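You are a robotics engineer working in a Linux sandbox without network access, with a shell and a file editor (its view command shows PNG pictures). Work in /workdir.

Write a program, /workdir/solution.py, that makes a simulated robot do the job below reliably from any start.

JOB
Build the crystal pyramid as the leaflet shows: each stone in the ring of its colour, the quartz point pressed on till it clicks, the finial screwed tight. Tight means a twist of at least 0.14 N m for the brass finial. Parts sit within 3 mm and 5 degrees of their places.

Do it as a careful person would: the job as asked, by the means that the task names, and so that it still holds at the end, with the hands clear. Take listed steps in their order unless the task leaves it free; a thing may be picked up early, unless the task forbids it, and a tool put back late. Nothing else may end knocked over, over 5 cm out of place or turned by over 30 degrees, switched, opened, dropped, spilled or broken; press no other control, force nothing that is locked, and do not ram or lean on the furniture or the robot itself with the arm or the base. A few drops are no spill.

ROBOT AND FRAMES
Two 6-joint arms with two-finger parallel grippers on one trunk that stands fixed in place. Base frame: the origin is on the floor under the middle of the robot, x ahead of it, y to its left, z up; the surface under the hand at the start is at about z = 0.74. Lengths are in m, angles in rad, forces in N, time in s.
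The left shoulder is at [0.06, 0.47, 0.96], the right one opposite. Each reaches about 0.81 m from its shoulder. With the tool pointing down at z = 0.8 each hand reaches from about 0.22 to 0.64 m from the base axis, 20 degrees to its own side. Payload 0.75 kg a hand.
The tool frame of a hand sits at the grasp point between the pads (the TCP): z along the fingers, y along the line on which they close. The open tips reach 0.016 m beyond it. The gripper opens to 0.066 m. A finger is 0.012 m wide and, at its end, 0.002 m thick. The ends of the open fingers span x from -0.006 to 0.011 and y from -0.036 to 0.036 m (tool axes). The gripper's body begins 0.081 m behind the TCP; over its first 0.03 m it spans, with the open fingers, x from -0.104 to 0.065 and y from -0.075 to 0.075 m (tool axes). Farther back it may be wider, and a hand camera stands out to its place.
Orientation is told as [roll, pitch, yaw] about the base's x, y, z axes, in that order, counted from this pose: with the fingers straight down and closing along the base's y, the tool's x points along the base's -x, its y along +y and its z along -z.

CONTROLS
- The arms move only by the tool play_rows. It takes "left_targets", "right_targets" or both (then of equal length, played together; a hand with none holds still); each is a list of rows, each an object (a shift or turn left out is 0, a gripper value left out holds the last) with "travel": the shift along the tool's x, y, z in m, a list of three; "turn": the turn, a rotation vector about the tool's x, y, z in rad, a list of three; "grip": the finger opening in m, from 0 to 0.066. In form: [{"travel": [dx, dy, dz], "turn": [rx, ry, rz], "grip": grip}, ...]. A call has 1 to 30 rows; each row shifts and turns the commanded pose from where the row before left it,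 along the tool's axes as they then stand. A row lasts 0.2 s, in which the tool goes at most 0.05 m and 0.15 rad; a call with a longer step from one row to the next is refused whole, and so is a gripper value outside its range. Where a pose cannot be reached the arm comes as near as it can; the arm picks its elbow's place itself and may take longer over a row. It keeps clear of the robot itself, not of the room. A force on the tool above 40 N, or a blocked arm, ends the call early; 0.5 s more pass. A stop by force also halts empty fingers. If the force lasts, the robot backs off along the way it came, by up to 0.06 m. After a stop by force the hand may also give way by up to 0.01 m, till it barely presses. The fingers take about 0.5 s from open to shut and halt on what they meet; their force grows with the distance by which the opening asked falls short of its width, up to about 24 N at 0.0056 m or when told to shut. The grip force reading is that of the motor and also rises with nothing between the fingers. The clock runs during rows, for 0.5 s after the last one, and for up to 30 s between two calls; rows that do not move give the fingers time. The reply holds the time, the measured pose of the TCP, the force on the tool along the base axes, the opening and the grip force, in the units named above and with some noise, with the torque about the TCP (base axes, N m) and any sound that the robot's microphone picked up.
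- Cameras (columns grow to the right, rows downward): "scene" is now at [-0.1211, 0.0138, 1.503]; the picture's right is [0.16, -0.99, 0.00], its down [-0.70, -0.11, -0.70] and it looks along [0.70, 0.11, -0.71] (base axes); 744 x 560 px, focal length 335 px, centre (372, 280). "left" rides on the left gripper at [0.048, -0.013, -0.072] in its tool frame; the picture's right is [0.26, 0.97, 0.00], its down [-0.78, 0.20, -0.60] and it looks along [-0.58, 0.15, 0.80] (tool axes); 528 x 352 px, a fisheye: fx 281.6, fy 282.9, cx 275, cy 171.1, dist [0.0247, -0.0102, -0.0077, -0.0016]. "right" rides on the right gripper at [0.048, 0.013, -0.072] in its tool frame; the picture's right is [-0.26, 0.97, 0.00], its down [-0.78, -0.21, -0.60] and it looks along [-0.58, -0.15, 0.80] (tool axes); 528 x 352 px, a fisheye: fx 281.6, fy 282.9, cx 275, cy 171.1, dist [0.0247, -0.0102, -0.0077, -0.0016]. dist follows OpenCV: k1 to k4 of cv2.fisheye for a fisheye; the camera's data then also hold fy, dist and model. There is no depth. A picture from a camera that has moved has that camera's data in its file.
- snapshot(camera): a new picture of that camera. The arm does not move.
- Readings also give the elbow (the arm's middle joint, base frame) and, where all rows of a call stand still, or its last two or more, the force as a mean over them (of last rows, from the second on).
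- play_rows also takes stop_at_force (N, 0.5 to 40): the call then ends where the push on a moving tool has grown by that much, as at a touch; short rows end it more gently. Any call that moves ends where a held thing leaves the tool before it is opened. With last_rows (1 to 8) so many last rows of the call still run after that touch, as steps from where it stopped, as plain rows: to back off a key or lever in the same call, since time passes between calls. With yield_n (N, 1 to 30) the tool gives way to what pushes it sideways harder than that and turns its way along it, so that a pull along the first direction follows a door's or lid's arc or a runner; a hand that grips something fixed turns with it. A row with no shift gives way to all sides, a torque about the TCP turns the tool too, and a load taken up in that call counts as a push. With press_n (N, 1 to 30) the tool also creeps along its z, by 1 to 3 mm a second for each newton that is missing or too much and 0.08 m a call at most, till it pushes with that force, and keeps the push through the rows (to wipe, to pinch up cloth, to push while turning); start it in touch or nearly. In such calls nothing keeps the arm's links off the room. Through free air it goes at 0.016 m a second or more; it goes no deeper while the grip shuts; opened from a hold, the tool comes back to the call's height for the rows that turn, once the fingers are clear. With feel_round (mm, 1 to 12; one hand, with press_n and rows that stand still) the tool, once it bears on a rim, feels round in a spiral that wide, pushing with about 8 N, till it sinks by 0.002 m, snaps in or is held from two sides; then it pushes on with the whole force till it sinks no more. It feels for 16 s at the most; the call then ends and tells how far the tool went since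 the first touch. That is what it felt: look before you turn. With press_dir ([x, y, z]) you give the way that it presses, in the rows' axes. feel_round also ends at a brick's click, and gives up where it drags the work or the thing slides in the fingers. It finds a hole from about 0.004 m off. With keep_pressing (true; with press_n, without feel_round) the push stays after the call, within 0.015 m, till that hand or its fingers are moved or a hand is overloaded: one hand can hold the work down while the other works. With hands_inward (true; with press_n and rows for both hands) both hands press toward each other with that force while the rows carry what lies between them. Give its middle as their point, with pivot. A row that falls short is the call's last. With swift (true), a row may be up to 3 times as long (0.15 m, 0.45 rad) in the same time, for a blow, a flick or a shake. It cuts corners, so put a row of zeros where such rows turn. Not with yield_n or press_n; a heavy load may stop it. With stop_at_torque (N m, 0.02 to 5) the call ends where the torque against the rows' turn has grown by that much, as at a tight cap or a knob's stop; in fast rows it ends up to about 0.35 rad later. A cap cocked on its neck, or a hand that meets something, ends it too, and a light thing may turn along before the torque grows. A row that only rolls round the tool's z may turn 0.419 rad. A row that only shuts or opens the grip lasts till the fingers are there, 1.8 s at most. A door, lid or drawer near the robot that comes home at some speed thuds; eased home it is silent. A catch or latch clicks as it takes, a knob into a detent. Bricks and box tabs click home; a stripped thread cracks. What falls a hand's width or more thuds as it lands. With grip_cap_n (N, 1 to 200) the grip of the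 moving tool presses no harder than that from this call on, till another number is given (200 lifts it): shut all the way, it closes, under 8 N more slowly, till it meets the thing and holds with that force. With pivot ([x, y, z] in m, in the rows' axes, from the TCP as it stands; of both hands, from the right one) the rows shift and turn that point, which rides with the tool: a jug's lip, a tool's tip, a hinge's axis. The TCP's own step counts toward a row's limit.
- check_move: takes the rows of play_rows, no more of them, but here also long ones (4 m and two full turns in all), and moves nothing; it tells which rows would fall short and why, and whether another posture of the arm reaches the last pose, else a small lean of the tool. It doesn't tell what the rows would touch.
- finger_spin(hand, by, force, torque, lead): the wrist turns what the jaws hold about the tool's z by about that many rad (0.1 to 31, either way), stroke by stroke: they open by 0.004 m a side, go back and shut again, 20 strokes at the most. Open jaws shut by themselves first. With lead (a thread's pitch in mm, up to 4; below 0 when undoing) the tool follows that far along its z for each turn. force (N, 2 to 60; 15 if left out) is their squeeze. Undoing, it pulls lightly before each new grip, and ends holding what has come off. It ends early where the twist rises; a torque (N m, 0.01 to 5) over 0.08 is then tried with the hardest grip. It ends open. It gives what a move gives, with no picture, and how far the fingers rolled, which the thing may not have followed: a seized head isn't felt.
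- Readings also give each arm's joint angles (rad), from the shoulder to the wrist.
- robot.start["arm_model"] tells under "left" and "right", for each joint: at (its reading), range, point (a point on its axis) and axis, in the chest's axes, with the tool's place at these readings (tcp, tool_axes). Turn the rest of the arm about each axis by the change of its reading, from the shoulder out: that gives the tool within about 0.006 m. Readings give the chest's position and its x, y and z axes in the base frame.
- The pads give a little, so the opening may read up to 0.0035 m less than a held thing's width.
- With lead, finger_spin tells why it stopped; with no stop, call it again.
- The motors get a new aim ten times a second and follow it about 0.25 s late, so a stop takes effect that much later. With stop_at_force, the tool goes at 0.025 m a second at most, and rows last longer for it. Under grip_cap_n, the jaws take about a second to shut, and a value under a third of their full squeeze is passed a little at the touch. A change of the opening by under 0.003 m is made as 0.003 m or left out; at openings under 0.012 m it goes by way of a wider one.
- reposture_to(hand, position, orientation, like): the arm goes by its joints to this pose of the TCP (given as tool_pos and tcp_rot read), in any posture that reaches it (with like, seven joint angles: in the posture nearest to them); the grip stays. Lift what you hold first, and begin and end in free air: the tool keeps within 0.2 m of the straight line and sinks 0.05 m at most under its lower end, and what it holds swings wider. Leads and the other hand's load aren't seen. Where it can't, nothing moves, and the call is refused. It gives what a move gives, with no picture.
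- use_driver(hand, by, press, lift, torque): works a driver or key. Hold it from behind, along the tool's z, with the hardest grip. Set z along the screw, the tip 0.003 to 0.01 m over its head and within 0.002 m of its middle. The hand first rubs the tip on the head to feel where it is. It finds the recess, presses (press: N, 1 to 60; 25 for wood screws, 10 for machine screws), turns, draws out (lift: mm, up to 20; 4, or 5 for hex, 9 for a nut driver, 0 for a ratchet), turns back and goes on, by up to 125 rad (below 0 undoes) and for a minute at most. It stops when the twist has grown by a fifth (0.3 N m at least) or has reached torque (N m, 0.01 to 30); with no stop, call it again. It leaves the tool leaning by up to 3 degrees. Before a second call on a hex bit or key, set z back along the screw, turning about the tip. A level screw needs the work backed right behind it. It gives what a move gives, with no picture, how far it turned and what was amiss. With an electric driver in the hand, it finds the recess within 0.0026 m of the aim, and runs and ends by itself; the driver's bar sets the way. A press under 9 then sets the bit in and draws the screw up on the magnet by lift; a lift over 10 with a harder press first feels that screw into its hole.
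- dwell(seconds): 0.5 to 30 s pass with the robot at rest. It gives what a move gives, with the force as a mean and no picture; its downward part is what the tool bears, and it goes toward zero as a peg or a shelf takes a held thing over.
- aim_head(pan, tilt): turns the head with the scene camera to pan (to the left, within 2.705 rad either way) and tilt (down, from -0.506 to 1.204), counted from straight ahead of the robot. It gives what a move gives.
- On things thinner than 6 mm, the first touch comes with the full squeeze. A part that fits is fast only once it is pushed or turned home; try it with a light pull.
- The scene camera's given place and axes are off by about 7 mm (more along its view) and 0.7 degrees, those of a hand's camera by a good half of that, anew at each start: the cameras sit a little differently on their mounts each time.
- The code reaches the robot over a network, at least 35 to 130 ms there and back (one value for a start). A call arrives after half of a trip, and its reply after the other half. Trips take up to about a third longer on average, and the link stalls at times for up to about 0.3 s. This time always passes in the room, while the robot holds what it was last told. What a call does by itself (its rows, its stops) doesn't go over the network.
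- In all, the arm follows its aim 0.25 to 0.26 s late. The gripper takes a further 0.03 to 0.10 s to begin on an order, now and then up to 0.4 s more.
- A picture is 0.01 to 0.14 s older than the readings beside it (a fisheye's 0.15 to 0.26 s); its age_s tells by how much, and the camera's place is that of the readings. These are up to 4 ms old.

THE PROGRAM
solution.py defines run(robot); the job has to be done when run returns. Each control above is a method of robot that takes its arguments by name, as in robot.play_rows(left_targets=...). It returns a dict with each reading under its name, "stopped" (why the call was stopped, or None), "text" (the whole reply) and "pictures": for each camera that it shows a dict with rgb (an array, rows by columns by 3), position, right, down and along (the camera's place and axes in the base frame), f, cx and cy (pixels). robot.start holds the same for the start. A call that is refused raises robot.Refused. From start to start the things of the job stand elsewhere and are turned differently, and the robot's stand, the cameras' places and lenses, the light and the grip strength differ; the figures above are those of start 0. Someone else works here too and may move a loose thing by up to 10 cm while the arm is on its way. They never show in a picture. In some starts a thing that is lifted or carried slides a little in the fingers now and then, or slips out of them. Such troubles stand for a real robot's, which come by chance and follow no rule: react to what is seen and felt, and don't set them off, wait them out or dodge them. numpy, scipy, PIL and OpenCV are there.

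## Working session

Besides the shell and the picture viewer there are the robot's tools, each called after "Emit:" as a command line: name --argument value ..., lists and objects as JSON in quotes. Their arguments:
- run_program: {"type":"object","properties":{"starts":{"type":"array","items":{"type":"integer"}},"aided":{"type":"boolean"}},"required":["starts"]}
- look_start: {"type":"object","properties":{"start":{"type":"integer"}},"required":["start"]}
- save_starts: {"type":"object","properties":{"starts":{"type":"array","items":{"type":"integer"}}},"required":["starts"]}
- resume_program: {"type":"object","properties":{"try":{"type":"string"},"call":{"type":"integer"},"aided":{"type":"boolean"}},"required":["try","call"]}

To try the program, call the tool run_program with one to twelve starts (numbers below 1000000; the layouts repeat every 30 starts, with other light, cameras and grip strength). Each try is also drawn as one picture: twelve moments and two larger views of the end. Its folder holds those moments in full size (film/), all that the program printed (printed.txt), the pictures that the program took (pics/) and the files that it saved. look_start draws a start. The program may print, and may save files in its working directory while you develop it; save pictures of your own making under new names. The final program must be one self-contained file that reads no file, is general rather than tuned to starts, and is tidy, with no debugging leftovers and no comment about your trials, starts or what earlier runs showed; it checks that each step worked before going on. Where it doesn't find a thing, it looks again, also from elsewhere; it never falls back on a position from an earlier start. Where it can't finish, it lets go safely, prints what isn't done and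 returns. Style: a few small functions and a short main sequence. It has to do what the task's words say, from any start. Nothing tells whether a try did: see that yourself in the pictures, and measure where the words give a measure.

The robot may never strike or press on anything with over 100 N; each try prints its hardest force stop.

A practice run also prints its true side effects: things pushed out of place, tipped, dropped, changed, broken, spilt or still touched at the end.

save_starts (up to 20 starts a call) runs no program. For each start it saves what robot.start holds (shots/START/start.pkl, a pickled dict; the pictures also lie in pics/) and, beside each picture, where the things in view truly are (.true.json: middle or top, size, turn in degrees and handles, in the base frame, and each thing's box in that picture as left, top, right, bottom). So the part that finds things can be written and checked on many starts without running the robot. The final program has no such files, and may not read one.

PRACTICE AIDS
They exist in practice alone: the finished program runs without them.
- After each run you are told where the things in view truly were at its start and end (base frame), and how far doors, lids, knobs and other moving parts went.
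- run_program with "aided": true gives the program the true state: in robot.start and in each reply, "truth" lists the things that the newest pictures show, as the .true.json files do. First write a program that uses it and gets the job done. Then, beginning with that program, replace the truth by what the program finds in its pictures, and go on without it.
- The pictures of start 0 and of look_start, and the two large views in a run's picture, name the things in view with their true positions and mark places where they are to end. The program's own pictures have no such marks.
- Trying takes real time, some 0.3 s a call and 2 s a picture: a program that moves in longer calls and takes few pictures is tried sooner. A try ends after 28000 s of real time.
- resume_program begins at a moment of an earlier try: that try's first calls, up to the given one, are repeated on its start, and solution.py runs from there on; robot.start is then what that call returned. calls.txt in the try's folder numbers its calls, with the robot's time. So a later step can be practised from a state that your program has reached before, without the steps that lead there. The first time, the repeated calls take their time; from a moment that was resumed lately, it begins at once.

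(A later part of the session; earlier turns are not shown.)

```bash
cd /workdir && cat src/g_calib.py src/h_bench.py src/i_plan.py
```

```text
# ---------------------------------------------------------------------------------------------- calibration

# Three straight edges of a finger, in millimetres, y counted from its pad.
FINGER_EDGES = np.array([[(-1.12, -0.14, 16.85), (-21.76, 5.61, -40.06)], [(4.76, -0.15, 16.8), (-1.12, -0.14, 16.85)],
                         [(17.63, 21.29, -27.52), (7.69, -0.2, 22.19)]])


def find_mount(arm, pictures):
    """The camera's true place on the hand, from the outline of the open fingers."""
    steps = np.linspace(0.08, 0.92, 16)[:, None]
    edges = [np.c_[(a + steps * (b - a) + (0, OPEN / 2 / MM, 0)) * (1, side, 1), np.tile(unit(b - a) * (side, 1, side), (16, 1))]
             for a, b in FINGER_EDGES for side in (1, -1)]
    fingers, blend = Shape(marks=edges), copy.copy(pictures[0])
    blend.pose, blend.fingers, blend.light = MOUNTS[arm.side], [], np.mean([picture.light for picture in pictures], 0)
    points, _, normals, _ = outline(blend, fingers, np.eye(4), ())
    shifts = np.stack(np.meshgrid(*[np.arange(-0.016, 0.0161, 0.0016)] * 3), -1).reshape(-1, 3)
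    pixels, bright = blend.project(points + shifts[:, None]), np.log(blend.light.mean(2) + 0.05)
    scores = (sample(bright, pixels + 4 * normals) - sample(bright, pixels - 4 * normals)).mean(1)
    pose, quality, _ = fit([blend], fingers, frame(shifts[scores.argmax()]), [0.005] * 3 + [0.0045] * 3, radii=(5, 3, 2, 2, 2))
    if quality < 0.5:
        raise Trouble('the fingers do not show in the hand camera')
    return inv(pose) @ MOUNTS[arm.side]


def views_of(arm, target, heights):
    """Tool poses at some heights whose camera shows the target clear of the fingers, the easiest first."""
    poses, sight = [], arm.mount[:3, :3] @ unit(np.array([0, -0.28, 1]))
    for swing, tilt, lean, height in itertools.product((-1.1, -0.6, 0, 0.6, 1.1), (0, 0.25, 0.5, 0.75), (-0.25, 0, 0.25), heights):
        pose = pointing(arm.bearing(target) + swing, tilt) @ frame(turn=(lean, 0, 0))
        eye, ray = carry(pose, arm.mount[:3, 3]), pose[:3, :3] @ sight
        pose[:3, 3] = target - eye + ray * (height + eye[2] - target[2]) / ray[2]
        if arm.slack(pose) > 0.1 and pose[0, 3] > 0.26:
            poses.append((abs(swing) + abs(tilt - 0.25) + 2 * abs(lean) + 0.2 / arm.slack(pose), pose))
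    return [pose for _, pose in sorted(poses, key=lambda pair: pair[0])]


def most_unlike(arm, poses, count):
    """Some of the poses, as unlike each other in their joint angles as can be."""
    joints, chosen = np.array([arm.joints_for(pose) * (1, 1, 1, 1, 1, 0.5) for pose in poses]), [0][:len(poses)]
    while len(chosen) < min(count, len(poses)):
        chosen.append(int(norm(joints[:, None] - joints[chosen], axis=2).min(1).argmax()))
    return [poses[k] for k in sorted(chosen, key=lambda k: joints[k, 5])]


def find_plinth(picture, guess, others=(), reach=0.09):
    """The plinth's pose as one hand picture shows it, with the share of its edges found and their information."""
    survey = Survey([picture], guess[:2, 3] - 0.13 - reach, guess[:2, 3] + 0.13 + reach)
    _, pose = next(survey.search(PLINTH, [yawed(heading(guess[:, 0]) + turn) for turn in np.arange(-0.24, 0.25, 0.06)]))
    return fit([picture], PLINTH, pose, [0.03] * 3 + [0.1] * 3, others, radii=(10, 8, 6, 4, 3, 2, 2))


def solve_offsets(arms, sightings, plinths):
    """Sets each arm's joint offsets, base, tool and lens so that they explain all sightings, and gives the plinth poses.

    A sighting is (arm, joint angles, number of the plinth pose, plinth in the camera, information matrix).
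    """
    whiteners = [inv(np.linalg.cholesky(inv(information) + np.diag([0.0003] * 3 + [0.0018] * 3) ** 2)) for *_, information in sightings]
    own_spreads = [0.04] * 6 + [0.0015, 0.0015, 0.001] + [0.001, 0.001, 0.002, 0.003, 0.003]
    spreads = np.r_[own_spreads, own_spreads, np.tile([0.02, 0.02, 0.05], len(plinths))]
    centre = np.concatenate([np.zeros(28)] + [np.r_[pose[:2, 3], heading(pose[:, 0])] for pose in plinths])

    def adopt(numbers):
        for arm, own in zip(arms, numbers[:28].reshape(2, 14)):
            arm.offsets, arm.base, arm.tool = own[:6], frame(own[6:9]), frame((*own[9:11], 0), (*own[12:], 0))
            arm.lens = frame(own[11] * unit(PAD[:3, 3] - arm.mount[:3, 3])) @ arm.mount
        return [yawed(yaw, (x, y, TABLE)) for x, y, yaw in numbers[28:].reshape(-1, 3)]

    def misses(numbers):
        placed = adopt(numbers)
        errors = [screw(inv(arm.pose_at(joints) @ arm.lens @ seen) @ placed[k]) for arm, joints, k, seen, _ in sightings]
        return np.concatenate([w @ e for w, e in zip(whiteners, errors)] + [(numbers - centre) / spreads])

    rough = least_squares(misses, centre, x_scale=spreads, max_nfev=3).x
    return adopt(least_squares(misses, rough, x_scale=spreads, loss='soft_l1', f_scale=2, max_nfev=5).x)


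# ---------------------------------------------------------------------------------------------- the bench

LOW, HIGH = np.array([0.15, -0.6]), np.array([0.82, 0.68])
OWN_BODY = np.concatenate([block_points(0.1, 0.16, -0.6, 0.6, 0.1)[::3] + (0, 0, TABLE)]
                          + [ring(0.075, 24) + (0.06, 0.47 * side, z) for side in (1, -1) for z in np.arange(0.86, 1.05, 0.02)])


def best_first(pairs):
    return sorted(pairs, key=lambda pair: -pair[0])


def cheapest_first(pairs):
    return sorted(pairs, key=lambda pair: pair[0])


def upright(pose):
    return yawed(heading(pose[:, 0]), (*pose[:2, 3], TABLE))


def longest_run(values):
    """The first and last index of the stretch with the greatest sum."""
    sums = np.cumsum(values)
    last = (sums - np.minimum.accumulate(sums)).argmax()
    return np.array([sums[:last + 1].argmin(), last])


class Bench:
    """What is known of the table and of the things on it."""

    def __init__(self, robot):
        self.robot, self.arms = robot, [Arm(robot, 'left'), Arm(robot, 'right')]
        self.plinth = Part('plinth', PLINTH, (0, 81.6, 24), 22, order=4, aims=RIM_AIMS)
        self.rack, self.parts = Part('rack', RACK, order=1), kit()
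        self.clutter, self.mat, self.head_error, self.berth = OWN_BODY, None, np.eye(4), np.zeros(2)
        self.sightings, self.plinth_poses = [], []

    def other(self, arm):
        return self.arms[arm is self.arms[0]]

    def things(self, *but):
        return [thing for thing in (self.plinth, self.rack, *self.parts) if thing.pose is not None and thing not in but]

    def obstacles(self, *but):
        return [self.clutter] + [thing.skin for thing in self.things(*but)]

    def known(self, *but):
        return np.concatenate([np.zeros((0, 3))] + self.obstacles(*but)[1:])

    def put(self, thing, pose):
        """Notes where a thing is; what is fitted to the plinth goes with it."""
        thing.pose = upright(pose) if thing is self.plinth else pose
        for part in self.parts:
            if part.fitted:
                part.pose = self.plinth.pose @ part.seat

    def head_picture(self):
        data = self.robot.snapshot(camera='scene')['pictures']['scene']
        axes = Rotation.from_matrix(np.array([data['right'], data['down'], data['along']]).T)
        picture = Picture(data, self.head_error @ frame(data['position'], axes.as_rotvec()))
        picture.classify(mat_colour([picture]))
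        return picture

    def map_table(self, pictures):
        """Finds the mat, and takes whatever hides the wood beside or behind it as a heap to keep clear of."""
        survey = Survey(pictures, LOW, HIGH, self.known())
        mat, wood, places = survey.layer(0, ('mat',)), survey.layer(0, ('wood',)), survey.grid
        middle = (np.abs(places - (0.44, 0.05)) < (0.1, 0.33))[..., ::-1]
        (x0, x1), (y0, y1) = (longest_run((mat * middle[..., k:k + 1]).sum(1 - k) @ (1, -0.6)) * survey.CELL + LOW[k] for k in (0, 1))
        self.mat = np.array([(x0, y0), (x1, y0), (x1, y1), (x0, y1)])
        outside = (places[..., 0] > x0 + 0.05) & ((places < (x0, y0)) | (places > (x1, y1))).any(2)
        hidden = cv2.morphologyEx((outside & (wood @ (1, -0.2) < 0)).astype('u1'), cv2.MORPH_OPEN, np.ones((5, 5)))
        depth = cv2.distanceTransform(cv2.morphologyEx(hidden, cv2.MORPH_CLOSE, np.ones((15, 15))), cv2.DIST_L2, 3) * survey.CELL
        heap = np.dstack([places, TABLE + np.minimum(3 * depth, 0.2)])[::4, ::4]
        self.clutter = np.r_[OWN_BODY, heap[(depth[::4, ::4] > 0) & (depth[::4, ::4] < 0.1)]]
        self.arms[0].left_bound = max(y1 + 0.27, 0.6)

    def weigh(self, thing, pictures, guess, loose=False, shape=None):
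        """Fits a resting thing to some pictures, starting from a guess. Gives the weight of the evidence and the pose."""
        shape, others, points = shape or thing.shape, self.things(thing), carry(guess, thing.shape.skin)
        lean = 0.25 if loose else 0.04 if thing.shape in RACKED else 0.002
        spread, foot = [0.01, 0.01, 0.008 if loose else 0.001, lean, lean, 0.1], frame((*points[:, :2].mean(0), points[:, 2].min()))
        radii = (12, 8, 6, 4, 3, 2, 2)[len(pictures) > 3:]
        pose, quality, _ = fit(pictures, shape, guess, spread, others, radii, inv(guess) @ foot)
        return quality * colour_match(pictures, shape, pose, others), pose

    def search(self, thing, pictures, stances, about=None, level=0.0, shape=None):
        """Searches the table, or the part of it about a pose, for a thing. Gives pairs of evidence and pose, the best first."""
        low, high = (LOW, HIGH) if about is None else (about[:2, 3] - 0.15, about[:2, 3] + 0.15)
        known = self.known(thing, self.plinth, self.rack) if level else self.known(thing)
        likely, found = list(Survey(pictures, low, high, known).search(shape or thing.shape, stances, 4, level)), []
        for score, rough in likely:
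            if score >= 0.6 * likely[0][0]:
                evidence, pose = self.weigh(thing, pictures, rough, level > 0, shape)
                found.append((evidence * min(score / 0.4, 1), pose))
        return best_first(found)

    def spot(self, thing, pictures):
        """Brings a resting thing's pose up to date from close pictures; it may have been moved some way."""
        evidence, pose = self.weigh(thing, pictures, thing.pose)
        if evidence < 0.45:
            stances = [frame((*-thing.pose[:2, 3], -TABLE)) @ thing.pose] if thing.order > 4 else thing.stances
            evidence, pose = best_first([(1.2 * evidence, pose)] + self.search(thing, pictures, stances, thing.pose))[0]
        if evidence < 0.3:
            raise Trouble(f'the {thing.name} is not where it was')
        self.put(thing, pose)

    def spot_plinth(self, picture):
        """The plinth's pose as a close picture shows it, which takes up what is left of the arm's error there."""
        others = self.things(self.plinth) + [arm for arm in self.arms if arm.mount is not picture.mount]
        for _ in range(2):
            pose, quality, _ = fit([picture], PLINTH, self.plinth.pose, [0.003, 0.003, 0.001, 0.004, 0.004, 0.02], others, (14, 10, 6, 4, 3, 2, 2))
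            if quality > 0.55:
                self.put(self.plinth, pose)
                return pose
            self.spot(self.plinth, [picture])
        raise Trouble('the plinth does not show clearly')

    def in_seat(self, part, pictures):
        """Tells whether some pictures show a part in its place on the plinth."""
        seat, others = self.plinth.pose @ part.seat, self.things(part)
        pose, quality, _ = fit(pictures, part.shape, seat, [0.0012] * 3 + [0.012] * 3, others, (8, 6, 4, 3, 2, 2))
        astray = norm(carry(pose, part.shape.skin) - carry(seat, part.shape.skin), axis=1).max()
        return quality > 0.45 and colour_match(pictures, part.shape, pose, others) > 0.35 and astray < 0.0045


class Floor:
    """How far each place on the table is from some obstacles and from a line a little outside the mat."""
    CELL = 0.003

    def __init__(self, mat, clouds):
        self.free = np.zeros(((HIGH - LOW) / self.CELL).astype(int), 'u1')
        corners = np.array(self.cells(mat))[::-1].T.astype('i4')
        cv2.polylines(cv2.fillConvexPoly(self.free, corners, 1), [corners], True, 1, int(0.04 / self.CELL))
        self.free[self.cells(np.concatenate(clouds))] = 0
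        self.gaps = cv2.distanceTransform(self.free, cv2.DIST_L2, 3) * self.CELL

    def cells(self, points):
        cells = np.clip(np.round((points[..., :2] - LOW) / self.CELL).astype(int), 0, np.array(self.free.shape) - 1)
        return cells[..., 0], cells[..., 1]

    def room(self, places, points):
        """For each place, the least gap of some points set about it."""
        return self.gaps[self.cells(places[:, None, :2] + points[:, :2])].min(1)


# ---------------------------------------------------------------------------------------------- planning

SPARE_TO_TAKE, SPARE_TO_LEAVE = 0.012, 0.008
Plan = collections.namedtuple('Plan', 'cost arm grasp goal')
NO_PLAN = Plan(np.inf, None, None, None)


class Space:
    """The obstacles about a hand with some opening."""

    def __init__(self, clouds, opening):
        self.points, self.blocks = np.concatenate(clouds), hand_blocks(opening)
        self.owners = np.repeat(np.arange(len(clouds)), [len(cloud) for cloud in clouds])

    def gaps(self, pose):
        """The gap between the hand and each obstacle, the table last, up to 0.03."""
        local, gaps = carry(inv(pose), self.points), np.full(self.owners[-1] + 2, 0.03)
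        near = (np.abs(local - (-0.02, 0, -0.12)) < (0.12, 0.11, 0.17)).all(1)
        np.minimum.at(gaps, self.owners[near], gaps_to_blocks(self.blocks, local[near]))
        gaps[-1] = min(carry(pose, HAND_EDGES)[:, 2].min() - TABLE, 0.03)
        return gaps

    def strain(self, arm, pose, rise):
        """How awkward it is to come down to a pose from some height: tight, tilted or at the end of the reach."""
        if abs(pose[2, 1]) > 0.35 or pose[2, 2] > -0.5:
            return np.inf
        slack = arm.slack(pose)
        if slack < 0.15 or arm.slack(raised(pose, rise)) < 0.05:
            return np.inf
        gaps = np.minimum(self.gaps(pose), self.gaps(raised(pose, 0.025)))
        return np.inf if gaps.min() < 0.0015 else (0.006 / gaps - 0.2).sum() + 0.3 / slack + 5 * (1 + pose[2, 2])


def shunning(part, pose):
    """The extra strain of tool poses like those with which the part has given trouble."""
    return sum(2 * np.exp(-norm(screw(inv(old) @ pose) * (10, 10, 10, 2, 2, 2)) ** 2) for old in part.shunned)


def grasps(bench, arm, part):
    """For each grip of a part, its easiest turn: the strain, the grip and the tool pose in the part's frame."""
    space = Space(bench.obstacles(part), part.width + SPARE_TO_TAKE)
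    for grip in part.grips:
        if gaps_to_blocks(space.blocks[4:], carry(inv(grip), part.shape.skin)).min() > 0.004:
            options = [turn @ grip for turn in turns(part.order)]
            strains = [space.strain(arm, part.pose @ grasp, 0.04) + shunning(part, part.pose @ grasp) for grasp in options]
            if min(strains) < np.inf:
                yield min(strains), grip, options[int(np.argmin(strains))]


def best_plan(bench, arm, part, options, goal, facing=None):
    """The easiest of the grasps with which a part can also be brought to a goal; the camera likes to face a place."""
    space, best = Space(bench.obstacles(part), part.width + SPARE_TO_LEAVE), NO_PLAN
    for cost, grip, grasp in cheapest_first(options):
        for turn in turns(part.order) if cost < best.cost else []:
            tool = goal @ turn @ grip
            total = cost + space.strain(arm, tool, part.depth + 0.04) + shunning(part, tool)
            if facing is not None:
                total += 0.4 + 4 * (facing - tool[:3, 3])[:2] @ tool[:2, 0]
            if total < best.cost:
                best = Plan(total, arm, grasp, tool @ inv(grasp))
    return best


def seating_plan(bench, part):
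    """The easiest way to take a part to its seat; the finial has to be held straight, to be spun."""
    plans = []
    for arm in bench.arms:
        options = [option for option in grasps(bench, arm, part) if part.shape is not FINIAL or option[1][2, 2] < -0.999]
        plans.append(best_plan(bench, arm, part, options, bench.plinth.pose @ part.seat, bench.plinth.pose[:3, 3]))
    return cheapest_first(plans)[0]


def free_spots(bench, arm, part, stances, reserved):
    """A few resting poses for a part with room about them, within reach of an arm and handy for the left one."""
    floor, places = Floor(bench.mat, bench.obstacles(part) + list(reserved)), slab_points(0.22, 0.66, -0.4, 0.56, TABLE, 0.012)
    left, own = (norm((places - shoulder(side))[:, :2], axis=1) - norm(part.pinch[:2]) for side in (1, arm.side))
    moved = norm((places - part.pose[:3, 3])[:, :2], axis=1)
    costs = moved + 8 * np.maximum([left - 0.48, own - 0.56, 0.32 - left, 0.27 - places[:, 0], 0.04 - moved], 0).sum(0)
    spots, chosen = [], []
    for stance in stances:
        room = floor.room(places, carry(stance, part.shape.skin[::len(part.shape.skin) // 60 + 1]))
        spots += [(costs[k] + 0.02 / min(room[k], 0.05), frame(places[k]) @ stance) for k in np.flatnonzero(room > 0.016)]
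    for cost, spot in cheapest_first(spots)[:400]:
        if all(norm(spot[:2] - other[:2]) > 0.04 for _, other in chosen):
            chosen.append((cost, spot))
    return chosen[:6]


def resting_plan(bench, part, options, reserved=()):
    """The easiest way to stand a part somewhere handy with one of each arm's grasps; failing that, to lay it down."""
    standing = turns(1 if part.order > 4 else 4, np.pi / 2)
    for stances in (standing, part.lying([bench.arms[0].bearing(part.pose[:3, 3])])):
        plans = []
        for arm, own in options.items():
            for cost, spot in free_spots(bench, arm, part, stances, reserved) if own else []:
                plan = best_plan(bench, arm, part, own, spot)
                plans.append(plan._replace(cost=plan.cost + 2 * cost))
        if any(plan.arm for plan in plans):
            return cheapest_first(plans)[0]
    return NO_PLAN


def ferry_plan(bench, part, reserved=()):
    return resting_plan(bench, part, {arm: list(grasps(bench, arm, part)) for arm in bench.arms}, reserved)


def sliding_routes(bench):
    """Ways to slide the plinth into easy reach of the left arm, best first: the poses passed and the parts in the way."""
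    floor, routes = Floor(bench.mat, [bench.clutter, bench.rack.skin]), []
    start, yaw, edge = bench.plinth.pose[:3, 3], heading(bench.plinth.pose[:, 0]), PLINTH.marks[:96:2, :3]
    loose = [(part, part.skin[::5]) for part in bench.parts if not part.fitted and part.pose is not None]
    ends, margins = slab_points(0.28, 0.54, -0.05, 0.4, TABLE, 0.01), np.r_[0.02 * np.linspace(0, 1, 14) ** 0.5, 0.028]
    reaches = norm((ends - shoulder(1))[:, :2], axis=1)
    drawbacks = 4 * np.maximum(reaches - 0.43, 0) + 5 * np.maximum(0.34 - ends[:, 0], 0)
    for end_yaw in (yaw, np.round(yaw / (np.pi / 2)) * np.pi / 2):
        rooms = floor.room(ends, carry(yawed(end_yaw), edge))
        for k, share in itertools.product(np.flatnonzero((np.abs(reaches - 0.44) < 0.05) & (rooms > 0.016)), (0.5, 0.75, 1)):
            via = start + (ends[k] - start) * (share, 1 - share, 0)
            places = np.r_[np.linspace(start, via, 8), np.linspace(via, ends[k], 8)[1:]]
            route = [yawed(np.interp(n, (1, 8), (yaw, end_yaw)), place) for n, place in enumerate(places)]
            gaps = floor.gaps[floor.cells(np.array([carry(pose, edge) for pose in route]))].min(1)
            if gaps.min() >= min(gaps[0] - 0.001, 0.012):
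                back = inv(route)[:, :2]
                blocking = [part for part, points in loose
                            if (np.abs(back[..., :3] @ points.T + back[..., 3:]).max(1).min(1) < 0.092 + margins).any()]
                cost = norm(np.diff(places, axis=0), axis=1).sum() + 0.1 * len(blocking) + 0.1 * abs(end_yaw - yaw)
                routes.append((cost + drawbacks[k] + 0.003 / rooms[k], route, blocking))
    return [route[1:] for route in cheapest_first(routes)]


def sliding_plan(bench, arm):
    """The best route for the plinth along which a grip on its rim lasts: the route, the parts in the way and the grasp."""
    plinth = bench.plinth
    for route, blocking in sliding_routes(bench)[:60]:
        space, options = Space(bench.obstacles(plinth, *blocking), plinth.width + SPARE_TO_LEAVE), []
        for grasp in (turn @ grip for turn in turns(4) for grip in plinth.grips):
            if all(arm.slack(pose @ grasp) > 0.15 for pose in route):
                strains = [space.strain(arm, pose @ grasp, 0.04) for pose in route[::2]]
                options.append((np.mean(strains) + shunning(plinth, route[0] @ grasp), grasp))
        cost, grasp = cheapest_first(options + [(np.inf, None)])[0]
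        if cost < np.inf and all(any(next(grasps(bench, hand, part), None) for hand in bench.arms) for part in blocking):
            return route, blocking, grasp
    return None
```

```bash
cd /workdir && cat src/j_moves.py src/k_job.py
```

```text
# ---------------------------------------------------------------------------------------------- getting about and looking

def travel(bench, arm, goal, opening=None):
    """Goes up, across and down to a pose, as low as the things on the way allow."""
    space = Space(bench.obstacles(arm.load), max(opening or 0, arm.opening))
    tree, lowest = KDTree(space.points), carry(arm.hold, arm.load.shape.skin[::3]) if arm.load else PAD[None, :3, 3]

    def free(joints):
        pose = arm.pose_at(joints)
        points = carry(pose, lowest)
        return min(space.gaps(pose).min(), tree.query(points)[0].min(), points[:, 2].min() - TABLE, arm.room(joints) + 0.018) > 0.022

    for level in np.arange(0.78, 1.14, 0.015):
        up, over = (raised(pose, max(level - pose[2, 3], 0)) for pose in (arm.pose, goal))
        if all(map(free, arm.arc(*(arm.joints_for(arm.within_reach(pose)) for pose in (up, over))))):
            break
    else:
        raise Trouble('there is no free way')
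    if level > arm.pose[2, 3]:
        arm.plumb(up)
    arm.sweep(arm.within_reach(over), opening)
    if level > goal[2, 3]:
        arm.plumb(raised(goal, max(arm.pose[2, 3] - goal[2, 3] - 0.004, 0)), 0.004)
        arm.plumb(goal)


def park(bench, arm):
    if norm(arm.pose[:3, 3] - arm.rest_pose()[:3, 3]) > 0.04:
        travel(bench, arm, arm.rest_pose())


def look_from(bench, arm, pose):
    park(bench, bench.other(arm))
    travel(bench, arm, pose, OPEN)
    return arm.picture()


def clear_views(bench, arm, target, heights):
    space = Space(bench.obstacles(), OPEN)
    return [view for view in views_of(arm, target, heights) if space.gaps(view).min() > 0.025]


def look_around(bench):
    """Pictures of the whole table from both hands and from the head."""
    pictures = []
    for arm in bench.arms:
        for x, y in ((0.3, 0.36), (0.6, 0.38), (0.58, 0.1), (0.3, 0.1)):
            pictures += [look_from(bench, arm, view) for view in clear_views(bench, arm, np.array([x, y * arm.side, TABLE]), (1.0,))[:1]]
        park(bench, arm)
    return pictures + [bench.head_picture()]


def look_at(bench, thing, count):
    """Close pictures of a thing from several sides."""
    target = thing.skin.mean(0)
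    for arm, height in itertools.product(bench.arms[::1 if target[1] > -0.05 else -1], (0.08, 0.12, 0.17, 0.22)):
        views = clear_views(bench, arm, target, (target[2] + height + (0.08 if thing.shape.blocks else 0),))
        if len(views) >= 3 * count:
            return [look_from(bench, arm, view) for view in most_unlike(arm, views[:8 * count], count)]
    return []


def lookout(bench, arm, part, pose):
    """The lowest pose behind a grasp at which the open hand is clear of the part and of all else."""
    space, back = Space(bench.obstacles(), OPEN), pose[:3, 2] * (0.6, 0.6, 1) / pose[2, 2]
    rise = part.skin[:, 2].max() + 0.025 - (pose @ PAD)[2, 3]
    while rise < 0.25 and min(space.gaps(frame(rise * back) @ pose).min(), arm.room(arm.joints_for(frame(rise * back) @ pose))) < 0.015:
        rise += 0.01
    return arm.within_reach(frame(rise * back) @ pose)


# ---------------------------------------------------------------------------------------------- taking and placing

def pick(bench, arm, part, grasp):
    """Looks at a part from close by, and takes hold of it."""
    planned = part.pose @ grasp
    part.shunned.append(planned)
    bench.spot(part, [look_from(bench, arm, lookout(bench, arm, part, planned))])
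    goal, part.last_rest = part.pose @ grasp, part.pose
    if norm(screw(inv(planned) @ goal) * (1, 1, 1, 0.06, 0.06, 0.06)) > 0.012:
        raise Trouble(f'the {part.name} has moved')
    arm.glide(raised(goal, arm.pose[2, 3] - goal[2, 3]), part.width + SPARE_TO_TAKE)
    arm.plumb(raised(goal, part.skin[:, 2].max() + 0.012 - (goal @ PAD)[2, 3]), 0.006)
    for gap in (0.005, 0, 0):
        if arm.pose[2, 3] - goal[2, 3] > gap + 0.001 and arm.touch(raised(goal, gap), 12 if gap else 8):
            break
    if arm.pose[2, 3] - goal[2, 3] > 0.005:
        raise Trouble(f'the fingers do not get down to the {part.name}')
    arm.grip(0)
    if not -0.0055 < arm.opening - part.width < 0.003:
        arm.grip(max(arm.opening, part.width) + SPARE_TO_LEAVE)
        raise Trouble(f'the {part.name} is not in the fingers')
    off = screw(inv(arm.pose @ PAD) @ goal @ PAD) * (1, 0, 1, 0, 1, 0)
    arm.load, arm.heard = part, ''
    arm.hold = arm.first_hold = PAD @ frame(off[:3], off[3:]) @ inv(grasp @ PAD)


def lift(bench, plan, part):
    pick(bench, plan.arm, part, plan.grasp)
    plan.arm.plumb(raised(plan.arm.pose, 0.02), 0.004)


def check_load(bench, arm, picture):
    """Sees how the held part sits in the fingers: as it was taken, or shifted and turned between them."""
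    part, pads = arm.load, inv(arm.first_hold) @ PAD
    own = picture.mount is arm.mount
    others, snug = bench.things(part) + ([] if own else [arm]), [0.001, 0.0003, 0.0015, 0.006, 0.04, 0.01] if own else [0.003] * 3 + [0.06] * 3
    pose, quality, _ = fit([picture], part.shape, arm.pose @ arm.first_hold, snug, others, (12, 8, 6, 4, 3, 2, 2), pads)
    slid, better, _ = fit([picture], part.shape, part.pose, np.hypot(snug, [0.004, 0, 0.008, 0, 0.25, 0]), others, (26, 18, 12, 8, 6, 4, 3, 2, 2), pads)
    if better > max(quality + 0.08, 0.45):
        pose, quality, arm.first_hold = slid, better, inv(arm.pose) @ slid
    if quality > 0.4:
        part.pose, arm.hold = pose, inv(arm.pose) @ pose


def let_go(bench, arm):
    """Opens the fingers and withdraws to where the camera sees the part."""
    part, arm.load = arm.load, None
    arm.grip(arm.opening + 0.0014 + SPARE_TO_LEAVE)
    view = lookout(bench, arm, part, arm.pose)
    arm.plumb(raised(arm.pose, view[2, 3] - arm.pose[2, 3]), 0.01)
    arm.glide(view, OPEN)


def set_down(bench, arm, goal):
    """Rests the held part on the table."""
    part = arm.load
    travel(bench, arm, raised(goal, 0.025) @ inv(arm.hold))
    check_load(bench, arm, arm.picture())
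    arm.plumb(raised(goal, 0.008) @ inv(arm.hold), 0.005)
    arm.touch(raised(goal, -0.004) @ inv(arm.hold), 6)
    part.pose = part.last_rest = frame((part.pose - goal)[:3, 3] * (1, 1, 0)) @ goal
    let_go(bench, arm)
    bench.spot(part, [arm.picture()])


def ferry(bench, part, reserved=()):
    """Moves a part to a handier place on the table."""
    plan = ferry_plan(bench, part, reserved)
    if plan is NO_PLAN:
        raise Trouble(f'the {part.name} cannot be reached')
    lift(bench, plan, part)
    set_down(bench, plan.arm, plan.goal)


def put_aside(bench, arm):
    """Frees a hand of what it holds."""
    if arm.load is bench.plinth:
        let_go(bench, arm)
    elif arm.load:
        park(bench, bench.other(arm))
        plan = resting_plan(bench, arm.load, {arm: [(0, inv(arm.hold), inv(arm.hold))]})
        set_down(bench, arm, arm.load.last_rest if plan is NO_PLAN else plan.goal)


def post_watcher(bench, arm):
    """Brings the other hand's camera to where it sees the plinth and this hand's load, and gives that arm."""
    watcher, holder = bench.other(arm), KDTree(carry(arm.pose, HAND.skin)[:, :2])
    for view in clear_views(bench, watcher, carry(bench.plinth.pose, np.array([0, 0, 0.05])), (0.92, 0.96)):
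        if holder.query(carry(view, HAND.skin)[:, :2])[0].min() > 0.07:
            travel(bench, watcher, view, OPEN)
            return watcher
    raise Trouble('there is no place to watch from')


def aim(bench, arm, watcher, place):
    """Looks at the held part and its mate, and gives the tool pose at which the part is home."""
    part, picture = arm.load, watcher.picture()
    goal = bench.spot_plinth(picture) @ place
    check_load(bench, arm, picture)
    if part.shape is FINIAL:
        roof = bench.parts[-2]
        seen, quality, _ = fit([picture], PYRAMID, roof.pose, [0.0015, 0.0015, 0.0005, 0.004, 0.004, 0.03], bench.things(roof))
        goal = frame(carry(seen, inv(roof.pose)[:3] @ goal[:, 3]) - goal[:3, 3]) @ goal if quality > 0.5 else goal
    home = goal @ inv(arm.hold)
    if norm(goal[:2, 3] - part.pose[:2, 3]) > 0.025 or arm.slack(home) < 0.03:
        raise Trouble(f'the place of the {part.name} is out of reach')
    if Space(bench.obstacles(part), part.width).gaps(home).min() < 0:
        raise Trouble(f'the {part.name} sits askew in the fingers')
    return home


def still_to_go(bench, arm, watcher, home):
    """How far the highest lagging point of the held part is above its place."""
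    part, seated = arm.load, carry(home @ arm.hold, arm.load.shape.skin)
    if watcher is not arm:
        check_load(bench, arm, watcher.picture())
    return (part.skin - seated)[:, 2].max()


def insert(bench, arm, goal):
    """Puts the held part into or onto its mate, feeling for the hole if need be. Gives the arm that watches it."""
    part, place, enough = arm.load, inv(bench.plinth.pose) @ goal, min(arm.load.depth / 2, 0.007)
    part.shunned.append(goal @ inv(arm.hold))
    travel(bench, arm, raised(goal, part.depth + 0.024) @ inv(arm.hold))
    watcher = post_watcher(bench, arm) if part.shape is TIE else arm
    for _ in range(4):
        for gap in (0.013, 0.006):
            home = aim(bench, arm, watcher, place)
            arm.plumb(raised(home, part.depth + gap), 0.004)
        if not arm.touch(raised(home, part.depth + 0.002)):
            arm.touch(raised(home, -0.005))
        if part.shape is FINIAL:
            return watcher
        if watcher is arm and still_to_go(bench, arm, watcher, home) > enough:
            arm.press(8, feel_round=4)
        if still_to_go(bench, arm, watcher, home) < enough:
            return watcher
        arm.plumb(raised(home, part.depth + 0.024), 0.005)
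    raise Trouble(f'the {part.name} does not go home')


def click_home(arm):
    for force in (26, 30, 30):
        if 'snap' not in arm.heard:
            arm.press(force, 20)
    if 'snap' not in arm.heard:
        raise Trouble('the quartz point does not click')


def screw_tight(bench, arm):
    part, arm.load = arm.load, None
    for _ in range(2):
        arm.note(bench.robot.finger_spin(hand=arm.name, by=31, force=20, torque=0.2, lead=1.0))
        arm.picture()
    arm.load, arm.adrift, arm.sent = part, True, arm.joints


# ---------------------------------------------------------------------------------------------- the job

def calibrate(bench, arms, count):
    """Shows the plinth to each hand's camera from several sides, and works out the arms' errors. Gives the pictures."""
    taken = []
    for arm in arms:
        views = most_unlike(arm, clear_views(bench, arm, carry(bench.plinth.pose, CENTRE * MM), (0.915, 0.98)), count)
        pictures = [look_from(bench, arm, view) for view in views]
        if arm.mat is None:
            arm.mount = arm.lens = find_mount(arm, pictures)
            arm.mat = mat_colour(pictures)
            for picture in pictures:
                picture.mount = arm.mount
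                picture.classify(arm.mat)
        taken += [(arm, picture) for picture in pictures]
    bench.plinth_poses.append(bench.plinth.pose)
    unused = list(taken)
    for _ in range(3):
        for arm, picture in list(unused):
            picture.pose = arm.pose_at(picture.joints) @ arm.lens
            pose, quality, information = find_plinth(picture, bench.plinth.pose, bench.things(bench.plinth))
            if quality > 0.65:
                bench.sightings.append((arm, picture.joints, len(bench.plinth_poses) - 1, inv(picture.pose) @ pose, information))
                unused.remove((arm, picture))
        bench.put(bench.plinth, solve_offsets(bench.arms, bench.sightings, bench.plinth_poses)[-1])
    for arm, picture in taken:
        picture.pose = arm.pose_at(picture.joints) @ arm.lens
    return [picture for _, picture in taken]


def get_bearings(bench):
    """Calibrates the arms and the head on the plinth, and finds everything on the table."""
    plinth, rack = bench.plinth, bench.rack
    for arm in bench.arms:
        arm.reposture(arm.joints_for(arm.rest_pose()))
    bench.robot.aim_head(pan=0.05, tilt=0.9)
    head = bench.head_picture()
    rough = bench.search(plinth, [head], plinth.stances)[0][1]
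    bench.put(plinth, rough)
    bench.map_table([head])
    pictures = calibrate(bench, bench.arms[::-1], 7)
    bench.head_error = plinth.pose @ inv(fit([head], PLINTH, rough, [0.01] * 5 + [0.02], radii=(3, 2, 2))[0]) @ bench.head_error
    pictures += look_around(bench)
    rack.pose = upright(bench.search(rack, pictures, rack.stances, shape=FULL_RACK)[0][1])
    for part, slot in zip([part for part in bench.parts if part.shape in RACKED], RACK_SLOTS):
        part.pose = rack.pose @ frame(np.array(slot) * MM)
    for part in sorted(bench.parts, key=lambda part: (part.order > 4, part.shape in (DISC, QUARTZ))):
        if part.pose is None:
            evidence, pose = bench.search(part, pictures, part.stances)[0]
            part.pose = upright(pose) if evidence > 0.15 else None
    bench.map_table(pictures)


def look_for(bench, part, pictures):
    """Searches everywhere for a part that has gone, standing or lying, and looks closely at the likeliest places."""
    if part.fast and all(earlier.fitted for earlier in bench.parts[:bench.parts.index(part)]) and bench.in_seat(part, pictures[-3:]):
        part.fitted, part.pose = True, bench.plinth.pose @ part.seat
        return
    stances = part.stances + part.lying(np.linspace(0, 2 * np.pi, 48, endpoint=False))
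    guesses = bench.search(part, pictures, stances) + bench.search(part, pictures, stances, level=0.026)
    guesses += [bench.weigh(part, pictures, part.last_rest)] if part.last_rest is not None else []
    for _, guess in best_first(guesses)[:4]:
        part.pose = guess
        close, middle = look_at(bench, part, 2) or pictures, carry(guess, np.array([0, 0, part.height / 2]))
        starts = [guess] if guess[2, 2] > 0.7 else [guess, yawed(np.pi, middle) @ frame(-middle) @ guess]
        evidence, pose = best_first(bench.weigh(part, close, start, loose=True) for start in starts)[0]
        if evidence > 0.35:
            part.pose = upright(pose) if pose[2, 2] > 0.98 and abs(pose[2, 3] - TABLE) < 0.003 else pose
            return
    part.pose = None


def take_stock(bench):
    """Looks the table over, and finds again whatever is no longer where it was."""
    pictures = look_around(bench) + look_at(bench, bench.plinth, 3)
    bench.spot(bench.plinth, pictures)
    loose = [part for part in bench.parts if not part.fitted]
    for part in loose:
        if part.pose is not None:
            evidence, pose = bench.weigh(part, pictures, part.pose)
            part.last_rest, part.pose = part.pose, part.pose if evidence > 0.25 and norm(pose[:3, 3] - part.pose[:3, 3]) < 0.008 else None
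    for part in loose:
        if part.pose is None:
            look_for(bench, part, pictures)


def draw_plinth_near(bench):
    """Clears a way and slides the plinth to where the left arm reaches all over it."""
    arm, plinth = bench.arms[0], bench.plinth
    plan = sliding_plan(bench, arm) if norm(plinth.pose[:2, 3] - bench.berth) > 0.03 else None
    if plan and norm(plan[0][-1][:2, 3] - plinth.pose[:2, 3]) > 0.02:
        route, blocking, grasp = plan
        for part in blocking:
            ferry(bench, part, [carry(pose, PLINTH.skin) for pose in route])
        pick(bench, arm, plinth, grasp)
        arm.steer([step for before, after in zip(route, route[1:]) for step in between(before @ inv(arm.hold), after @ inv(arm.hold), 0.008)])
        bench.put(plinth, plinth.pose)
        let_go(bench, arm)
        calibrate(bench, [arm], 6)
    bench.berth = plinth.pose[:2, 3]


def fit_part(bench, part):
    """Brings a part within reach, seats it, makes it fast and checks that it sits."""
    if part.fitted:
        return
    if part.pose is None:
        raise Trouble(f'the {part.name} is not to be seen')
    draw_plinth_near(bench)
    for _ in range(4):
        plan = seating_plan(bench, part)
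        if plan is not NO_PLAN:
            break
        ferry(bench, part)
    else:
        raise Trouble(f'the {part.name} cannot be brought to its place')
    lift(bench, plan, part)
    watcher = insert(bench, plan.arm, plan.goal)
    if part.shape is QUARTZ:
        click_home(plan.arm)
    if part.shape is FINIAL:
        screw_tight(bench, plan.arm)
    part.fast = True
    let_go(bench, plan.arm)
    picture, part.pose = watcher.picture(), None
    bench.spot_plinth(picture)
    if not bench.in_seat(part, [picture]):
        raise Trouble(f'the {part.name} does not seem to sit in its place')
    part.fitted, part.pose = True, bench.plinth.pose @ part.seat
    if watcher is not plan.arm:
        park(bench, watcher)


def persist(bench, step, *details):
    """Does a step; after a trouble it frees the hands, takes stock and tries again."""
    for attempt in range(6):
        try:
            if attempt and bench.rack.pose is not None:
                for arm in bench.arms:
                    put_aside(bench, arm)
                take_stock(bench)
            return step(bench, *details)
        except (Trouble, bench.robot.Refused) as trouble:
            print(f'Trouble: {trouble}.')
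    raise Trouble('too many tries have failed')


def inspect(bench):
    """Looks at the finished pyramid from several sides, and gives the parts that do not show in their places."""
    pictures = look_at(bench, bench.plinth, 3)
    bench.spot(bench.plinth, pictures)
    return [part for part in bench.parts[1:] if not bench.in_seat(part, pictures)]


def run(robot):
    bench = Bench(robot)
    try:
        persist(bench, get_bearings)
        for part in bench.parts:
            persist(bench, fit_part, part)
        amiss = persist(bench, inspect)
    except Trouble:
        amiss = [part for part in bench.parts if not part.fitted]
    for step, arm in itertools.product((put_aside, park), bench.arms):
        with contextlib.suppress(Trouble, robot.Refused):
            step(bench, arm)
    print('Not done: ' + ', '.join(part.name for part in amiss) + '.' if amiss else 'The pyramid is built.')
```

```bash
cd /workdir && cat dev/x_probe.py dev/trace.py dev/dry.py dev/S.py dev/n.sh dev/pv.py dev/build.py
```

```text
def run(robot):
    bench = Bench(robot)
    get_bearings(bench)
    keep('state', _D['n'], 'bearings', '', _state())
    left, right = bench.arms
    rs = np.random.RandomState(int(abs(robot.start['left_tool_pos'][0]) * 1e4))
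    if bench.rack.pose[0, 3] > 0.56:
        left.sweep(pointing(0, 0, (0.4, 0.13, 0.96)), 0.03)
        right.sweep(pointing(np.pi / 2, 0.95, (0.4, -0.06, 1.03)), OPEN)
        for az, tilt in ((0, 0), (np.pi / 4, 0), (np.pi / 2, 0), (-np.pi / 2, 0), (3 * np.pi / 4, 0), (-np.pi / 2, 0.9)):
            pose = pointing(az, tilt, (0.4, 0.13 if tilt == 0 else 0.08, 0.96 if tilt == 0 else 1.0))
            if left.slack(pose) > 0:
                left.sweep(pose)
                p = right.picture()
                keep('hand', p.number, left.pose)
        return
    tall = bench.parts[4:8]
    points = [(x, y) for x in (34, 42, 50, 58, 66) for y in (-30, -20, -10, 0, 10, 20, 30)]
    points = [points[k] for k in rs.permutation(len(points))[:12]]
    for post, mine in ((tall[0], [p for p in points if p[1] > 0]), (tall[3], [p for p in points if p[1] <= 0])):
        view = lookout(bench, left, post, post.pose @ pointing(0, 0, (0, 0, 0.036)))
        bench.spot(post, [look_from(bench, left, view)])
        tip = carry(post.pose, np.array([0, 0, 0.113]))
        for k, (x, y) in enumerate(mine):
            at = lambda z: frame(tip) @ DOWN @ frame(-np.array([x, y, z]) * MM)
            if k == 0:
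                left.glide(at(30), 0.004)
            left.plumb(at(-50))
            left.plumb(at(-58), 0.004)
            met = left.touch(at(-96), 5)
            note('PROBE', carry(inv(left.pose), tip) * 1e3, met, np.array(left.reply['left_ft_force']))
            left.plumb(at(-45), 0.008)
        left.plumb(raised(left.pose, 0.1))


# ---- development tracing (not part of the final program)
import pickle as _pk, time as _tm, traceback as _tb
np.set_printoptions(suppress=True, linewidth=250, precision=1)
_D = {'n': 0, 't': 0, 'depth': 0, 'pic': 0, 'bench': None}
def note(*a):
    with open('notes.txt', 'a') as f: print('%4d %5.0f' % (_D['n'], _D['t']), ' ' * _D['depth'], *[round(float(x), 2) if isinstance(x, (float, np.floating)) else x for x in a], file=f)
def keep(*a):
    with open('keep.pkl', 'ab') as f: _pk.dump(a, f)
class _Log:
    def __init__(s, robot):
        s._r, s.start, s.Refused = robot, robot.start, robot.Refused
        s._put('start', {}, robot.start)
    def _put(s, name, kw, o):
        d = {k: v for k, v in o.items() if k != 'pictures'}; _D['t'] = d.get('t', _D['t'])
        with open('log.pkl', 'ab') as f: _pk.dump((_D['n'], name, kw, d), f)
    def __getattr__(s, name):
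        def call(**kw):
            try: o = getattr(s._r, name)(**kw)
            except s.Refused as e: note('REFUSED', name, e); raise
            _D['n'] += 1; s._put(name, kw, o)
            odd = {k: v for k, v in o.items() if not k.startswith(('left_', 'right_', 'chest', 'head pan')) and k not in ('t', 'text', 'pictures', 'truth') and v and 'joints allow' not in k and 'changed by as much' not in str(v) and 'it sank' not in str(v)}
            opts = {k: v for k, v in kw.items() if k in ('press_n', 'feel_round', 'stop_at_force', 'by')}
            if odd and name != 'snapshot': note('>', name, opts, odd)
            return o
        return call
def _short(x):
    if isinstance(x, (Part, Arm)): return x.name
    if isinstance(x, Plan): return 'plan(%.1f %s %s)' % (x.cost, x.arm and x.arm.name, None if x.grasp is None else round(np.degrees(np.arctan2(-x.grasp[2, 0], -x.grasp[2, 2]))))
    if isinstance(x, np.ndarray) and x.shape == (4, 4): return str(np.round(x[:3, 3] * 1e3).astype(int))
    if isinstance(x, (bool, str)): return str(x)
    return ''
def _wrap(name):
    f = globals()[name]
    def g(*a, **k):
        quiet = name.endswith('plan')
        if not quiet: note(name, *[s for s in map(_short, a) if s], _short(a[2].pose) if name == 'pick' else '')
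        _D['depth'] += 1
        try: r = f(*a, **k)
        except Trouble as e:
            if not hasattr(e, 'told'): note('TROUBLE', e); e.told = 1
            raise
        finally: _D['depth'] -= 1
        if quiet: note(name, _short(r))
        return r
    globals()[name] = g
for _n in TRACED:
    if _n in globals(): _wrap(_n)
_NAMES = {id(v): k for k, v in list(globals().items()) if isinstance(v, Shape)}; _NAMES.update({id(v): k for k, v in STONE.items()})
_fit, _picture, _plumb, _press, _grip, _binit, _search, _in_seat, _solve = fit, Arm.picture, Arm.plumb, Arm.press, Arm.grip, Bench.__init__, Bench.search, Bench.in_seat, solve_offsets
def fit(pictures, shape, pose, spread, others=(), *a, **k):
    r = _fit(pictures, shape, pose, spread, others, *a, **k); p = pictures[0]
    if len(pictures) <= 3 and hasattr(p, 'number') and id(shape) in _NAMES:
        for p in pictures: keep('fit', getattr(p, 'number', 0), _NAMES[id(shape)], pose, r[0], r[1], p.pose, [(_NAMES.get(id(o.shape)), o.pose) for o in others], spread)
        if getattr(p, 'number', 0) >= _D['pic'] - 1: note('fit', '#%d' % p.number, _NAMES[id(shape)], 'q%.2f' % r[1], 'c%.2f' % colour_match(pictures, shape, r[0], others), screw(inv(pose) @ r[0]) * 1e3)
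    return r
def _pic(s):
    p = _picture(s); _D['pic'] += 1; p.number = _D['pic']; keep('pic', p.number, _D['n'], s.side, p.pose, s.mount, s.opening, s.mat, s.joints); return p
def _z(s): return (s.load.pose[2, 3] - TABLE) * 1e3 if s.load else ((s.pose @ PAD)[2, 3] - TABLE) * 1e3
def _pl(s, goal, step=0.02, **k):
    r = _plumb(s, goal, step, **k); miss = (s.pose @ PAD - goal @ PAD)[:3, 3] * 1e3
    keep('plumb', _D['n'], s.side, goal, s.pose, step, k, r)
    if k: note('touch', 'MET' if r else '', miss, 'z', _z(s), np.array(s.reply[s.name + '_ft_force']))
    return r
def _pr(s, *a, **k):
    before = s.pose; r = _press(s, *a, **k); note('pressed', a, (s.pose - before)[:3, 3] * 1e3, 'z', _z(s), np.array(s.reply[s.name + '_ft_force'])); return r
def _gr(s, o, *a, **k):
    r = _grip(s, o, *a, **k)
    if o == 0: note('grip', s.opening * 1e3)
    return r
def _bi(s, robot): _binit(s, robot); _D['bench'] = s
def _se(s, thing, *a, **k):
    r = _search(s, thing, *a, **k); note('search', thing.name, k.get('level', ''), *['%.2f@%s%s' % (e, _short(p), '' if p[2, 2] > 0.7 else 'L') for e, p in r]); return r
def _ins(s, part, *a):
    r = _in_seat(s, part, *a); note('in_seat', part.name, r); return r
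def solve_offsets(arms, sightings, plinths):
    r = _solve(arms, sightings, plinths); E = np.array([screw(inv(a.pose_at(j) @ a.lens @ seen) @ r[k]) for a, j, k, seen, _ in sightings]) * 1e3
    note('solved', len(sightings), 'rms', np.sqrt((E ** 2).mean(0)), 'lens', [round(norm((a.lens - a.mount)[:3, 3]) * 1e3, 1) for a in arms]); return r
Arm.picture, Arm.plumb, Arm.press, Arm.grip, Bench.__init__, Bench.search, Bench.in_seat = _pic, _pl, _pr, _gr, _bi, _se, _ins
def _state():
    b = _D['bench']
    return dict(bench={k: v for k, v in b.__dict__.items() if k not in ('robot', 'arms', 'plinth', 'rack', 'parts', 'sightings')},
                arms=[{k: v for k, v in a.__dict__.items() if k not in ('robot', 'reply', 'load')} for a in b.arms],
                parts=[{k: v for k, v in p.__dict__.items() if k in ('pose', 'last_rest', 'shunned', 'fitted', 'fast')} for p in [b.plinth, b.rack] + b.parts],
                sightings=[(s[0].side, *s[1:]) for s in b.sightings])
def _checkpoint(name):
    f = globals()[name]
    def g(*a, **k): keep('state', _D['n'], name, _short(a[-1]), _state()); return f(*a, **k)
    globals()[name] = g
for _n in ('fit_part', 'take_stock', 'inspect'): _checkpoint(_n)
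_run = run
def run(robot):
    try: _run(_Log(robot))
    except Exception: note(_tb.format_exc()); print(_tb.format_exc()[-300:])
    keep('state', _D['n'], 'end', '', _state()); note('END cpu', _tm.process_time())
import sys; sys.path.insert(0,'/workdir/dev')
from S import *
class R: pass
def mk(L,offsets=None):
    r=R(); r.start=readlog('/workdir/runs/010_start30')[0][3]; b=Bench(r); b.mat,b.clutter,poses=L[:3]
    c=b.clutter; b.clutter=np.r_[OWN_BODY,c[c[:,0]>0.2]]; b.arms[0].left_bound=max(b.mat[2,1]+0.27,0.6)
    for t,p in zip([b.plinth,b.rack]+b.parts,poses): t.pose=p
    if len(L)>3:
        for a,o in zip(b.arms,L[3]): a.offsets=o
    return b
def tilt(plan): return round(np.degrees(np.arctan2(-plan.grasp[2,0],-plan.grasp[2,2]) if abs(plan.grasp[2,1])<0.01 else 0))
def dry(b):
    pl=sliding_plan(b,b.arms[0]); out=[]
    if pl:
        route,blk,g=pl
        for p in blk:
            pl=ferry_plan(b,p,[carry(q,PLINTH.skin) for q in route]); out.append('F:%s %.1f'%(p.name[:3],pl.cost))
            if pl.arm: p.pose=pl.goal
        b.put(b.plinth,route[-1])
    else: out.append('NOSLIDE')
    out.append('r=%.2f %s'%(norm((b.plinth.pose[:3,3]-shoulder(1))[:2]),b.plinth.pose[:2,3]))
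    for p in b.parts:
        for k in range(4):
            pl=seating_plan(b,p)
            if pl.arm: break
            f=ferry_plan(b,p); out.append('F%s%.1f'%(f.arm.name[0] if f.arm else '-',f.cost))
            if not f.arm: out.append(str(p.pose[:2,3])); break
            p.pose=f.goal
        out.append('%s %s%.1f/%s'%(p.name[:2],'R' if pl.arm and pl.arm.side<0 else '',pl.cost,tilt(pl) if pl.arm else '')); p.fitted=True; b.put(b.plinth,b.plinth.pose)
    return ' '.join(out)
if __name__=='__main__':
    LAY=pickle.load(open(sys.argv[1],'rb'))
    for s,L in list(LAY.items())[int(sys.argv[2])::2]: t0=time.time(); print(s,dry(mk(L)),round(time.time()-t0),flush=True)
import glob as _g, pickle, json, sys, time
for _f in sorted(_g.glob('/workdir/src/*.py')): exec(compile(open(_f).read(),_f,'exec'))
np.set_printoptions(precision=2,suppress=True,linewidth=200)
glob=_g
def loadpic(f):
    f=f[:-4] if f.endswith('.png') else f
    p=json.load(open(f+'.json')); p['rgb']=cv2.imread(f+'.png')[...,::-1].copy(); return p
def campose(p):
    T=np.eye(4); T[:3,:3]=Rotation.from_matrix(np.array([p['right'],p['down'],p['along']]).T).as_matrix(); T[:3,3]=p['position']; return T
def draw(pic,items,box=None,scale=3,others=(),gamma=1):
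    im=cv2.resize((255*(pic.rgb[...,::-1]/255.)**gamma).astype('u1'),None,fx=scale,fy=scale,interpolation=cv2.INTER_CUBIC); allp=[]
    for shape,pose in items:
        P,uv,nr,b=outline(pic,shape,pose,others); allp.append(uv)
        for (u,v),k in zip((uv+.5)*scale-.5,b): cv2.circle(im,(int(round(u)),int(round(v))),0 if scale<3 else 1,(255,255,0) if k else (0,255,0),-1)
    if box:
        uv=np.concatenate(allp); c=(uv.min(0)+uv.max(0))/2*scale if len(uv) else np.array([0,0]); im=cv2.getRectSubPix(im,(box,box),tuple(np.round(c)))
    return im
def grid(ims,out,cols=4):
    h=max(i.shape[0] for i in ims); w=max(i.shape[1] for i in ims); M=np.zeros((-(-len(ims)//cols)*h,cols*w,3),'u1')
    for k,im in enumerate(ims): M[k//cols*h:k//cols*h+im.shape[0],k%cols*w:k%cols*w+im.shape[1]]=im
    cv2.imwrite(out,M)
def readlog(d):
    out=[]
    with open(d+'/log.pkl','rb') as f:
        while True:
            try: out.append(pickle.load(f))
            except EOFError: return out
def kept(d):
    out=[]
    with open(d+'/keep.pkl','rb') as f:
        while True:
            try: out.append(pickle.load(f))
            except EOFError: return out
#!/bin/bash
# dev/n.sh run_dir from to [pattern]
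awk -v a=${2:-0} -v b=${3:-99999} '($1+0>=a && $1+0<=b)' runs/$1/notes.txt | grep -v "play_rows {[^}]*} {\"[a-z]* joints allow" | grep -v "force on the tool changed by as much" | sed -E 's/"[a-z]+ joints allow a turn[^]]*\],? ?//; s/ +/ /g; s/\[ /[/g; s/\{.stop_at_force.: ([0-9]+)\}/F\1/' | grep -E "${4:-.}" | cut -c1-220 | head -${N:-70}
"""pv.py run numbers... : draws traced fits on the hand pictures"""
import sys; sys.path.insert(0,'/workdir/dev')
from S import *
SH={k:v for k,v in globals().items() if isinstance(v,Shape)}; SH.update(STONE)
def pics_of(d):
    K=kept(d); files=sorted(f for f in glob.glob(d+'/pics/*.png') if 'scene' not in f and not f.split('/')[-1].startswith('000'))
    files.sort(key=lambda f:int(f.split('/')[-1].split('_')[0]))
    P={k[1]:k for k in K if k[0]=='pic'}; F={}
    for k in K:
        if k[0]=='fit': F.setdefault(k[1],[]).append(k)
    return files,P,F,K
def getpic(files,P,n,classify=True):
    _,num,call,side,pose,mount,opening,mat,joints=P[n]; p=Picture(loadpic(files[n-1]),pose,mount,opening); p.joints=joints; p.side=side
    if mat is not None and classify: p.classify(mat)
    return p
if __name__=='__main__':
    d='/workdir/runs/'+sys.argv[1]; files,P,F,K=pics_of(d); ims=[]; opts=dict(a.split('=') for a in sys.argv[2:] if '=' in a)
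    sc=float(opts.get('s',1.5)); box=int(opts.get('box',0))
    for n in [int(a) for a in sys.argv[2:] if '=' not in a]:
        p=getpic(files,P,n,False); last={}
        for f in F.get(n,[]):
            if f[2] not in last or f[5]>last[f[2]][5]-0.02: last[f[2]]=f
            p.pose=f[6]
        items=[(SH[k],f[4]) for k,f in last.items() if not(box and k=='PLINTH' and len(last)>1)]
        im=draw(p,[] if 'raw' in opts and not box else items,box or None,sc,gamma=float(opts.get('g',0.8))); cv2.putText(im,str(n),(5,18),0,0.6,(0,255,255),2); ims.append(im)
    grid(ims,'/tmp/v.png',int(opts.get('c',2)))
import sys,glob
TRACED="\nTRACED = 'get_bearings calibrate look_around fit_part ferry pick set_down insert seating_plan ferry_plan take_stock look_for put_aside post_watcher screw_tight click_home inspect'.split()\n"
def source(): return ''.join(open(f).read() for f in sorted(glob.glob('/workdir/src/*.py')))
def traced(extra=''): return source()+extra+TRACED+open('/workdir/dev/trace.py').read()
if __name__=='__main__':
    open('/workdir/solution.py','w').write((source() if sys.argv[1:]==['final'] else traced(''.join(open(f).read() for f in sys.argv[1:]))).rstrip()+'\n')
```

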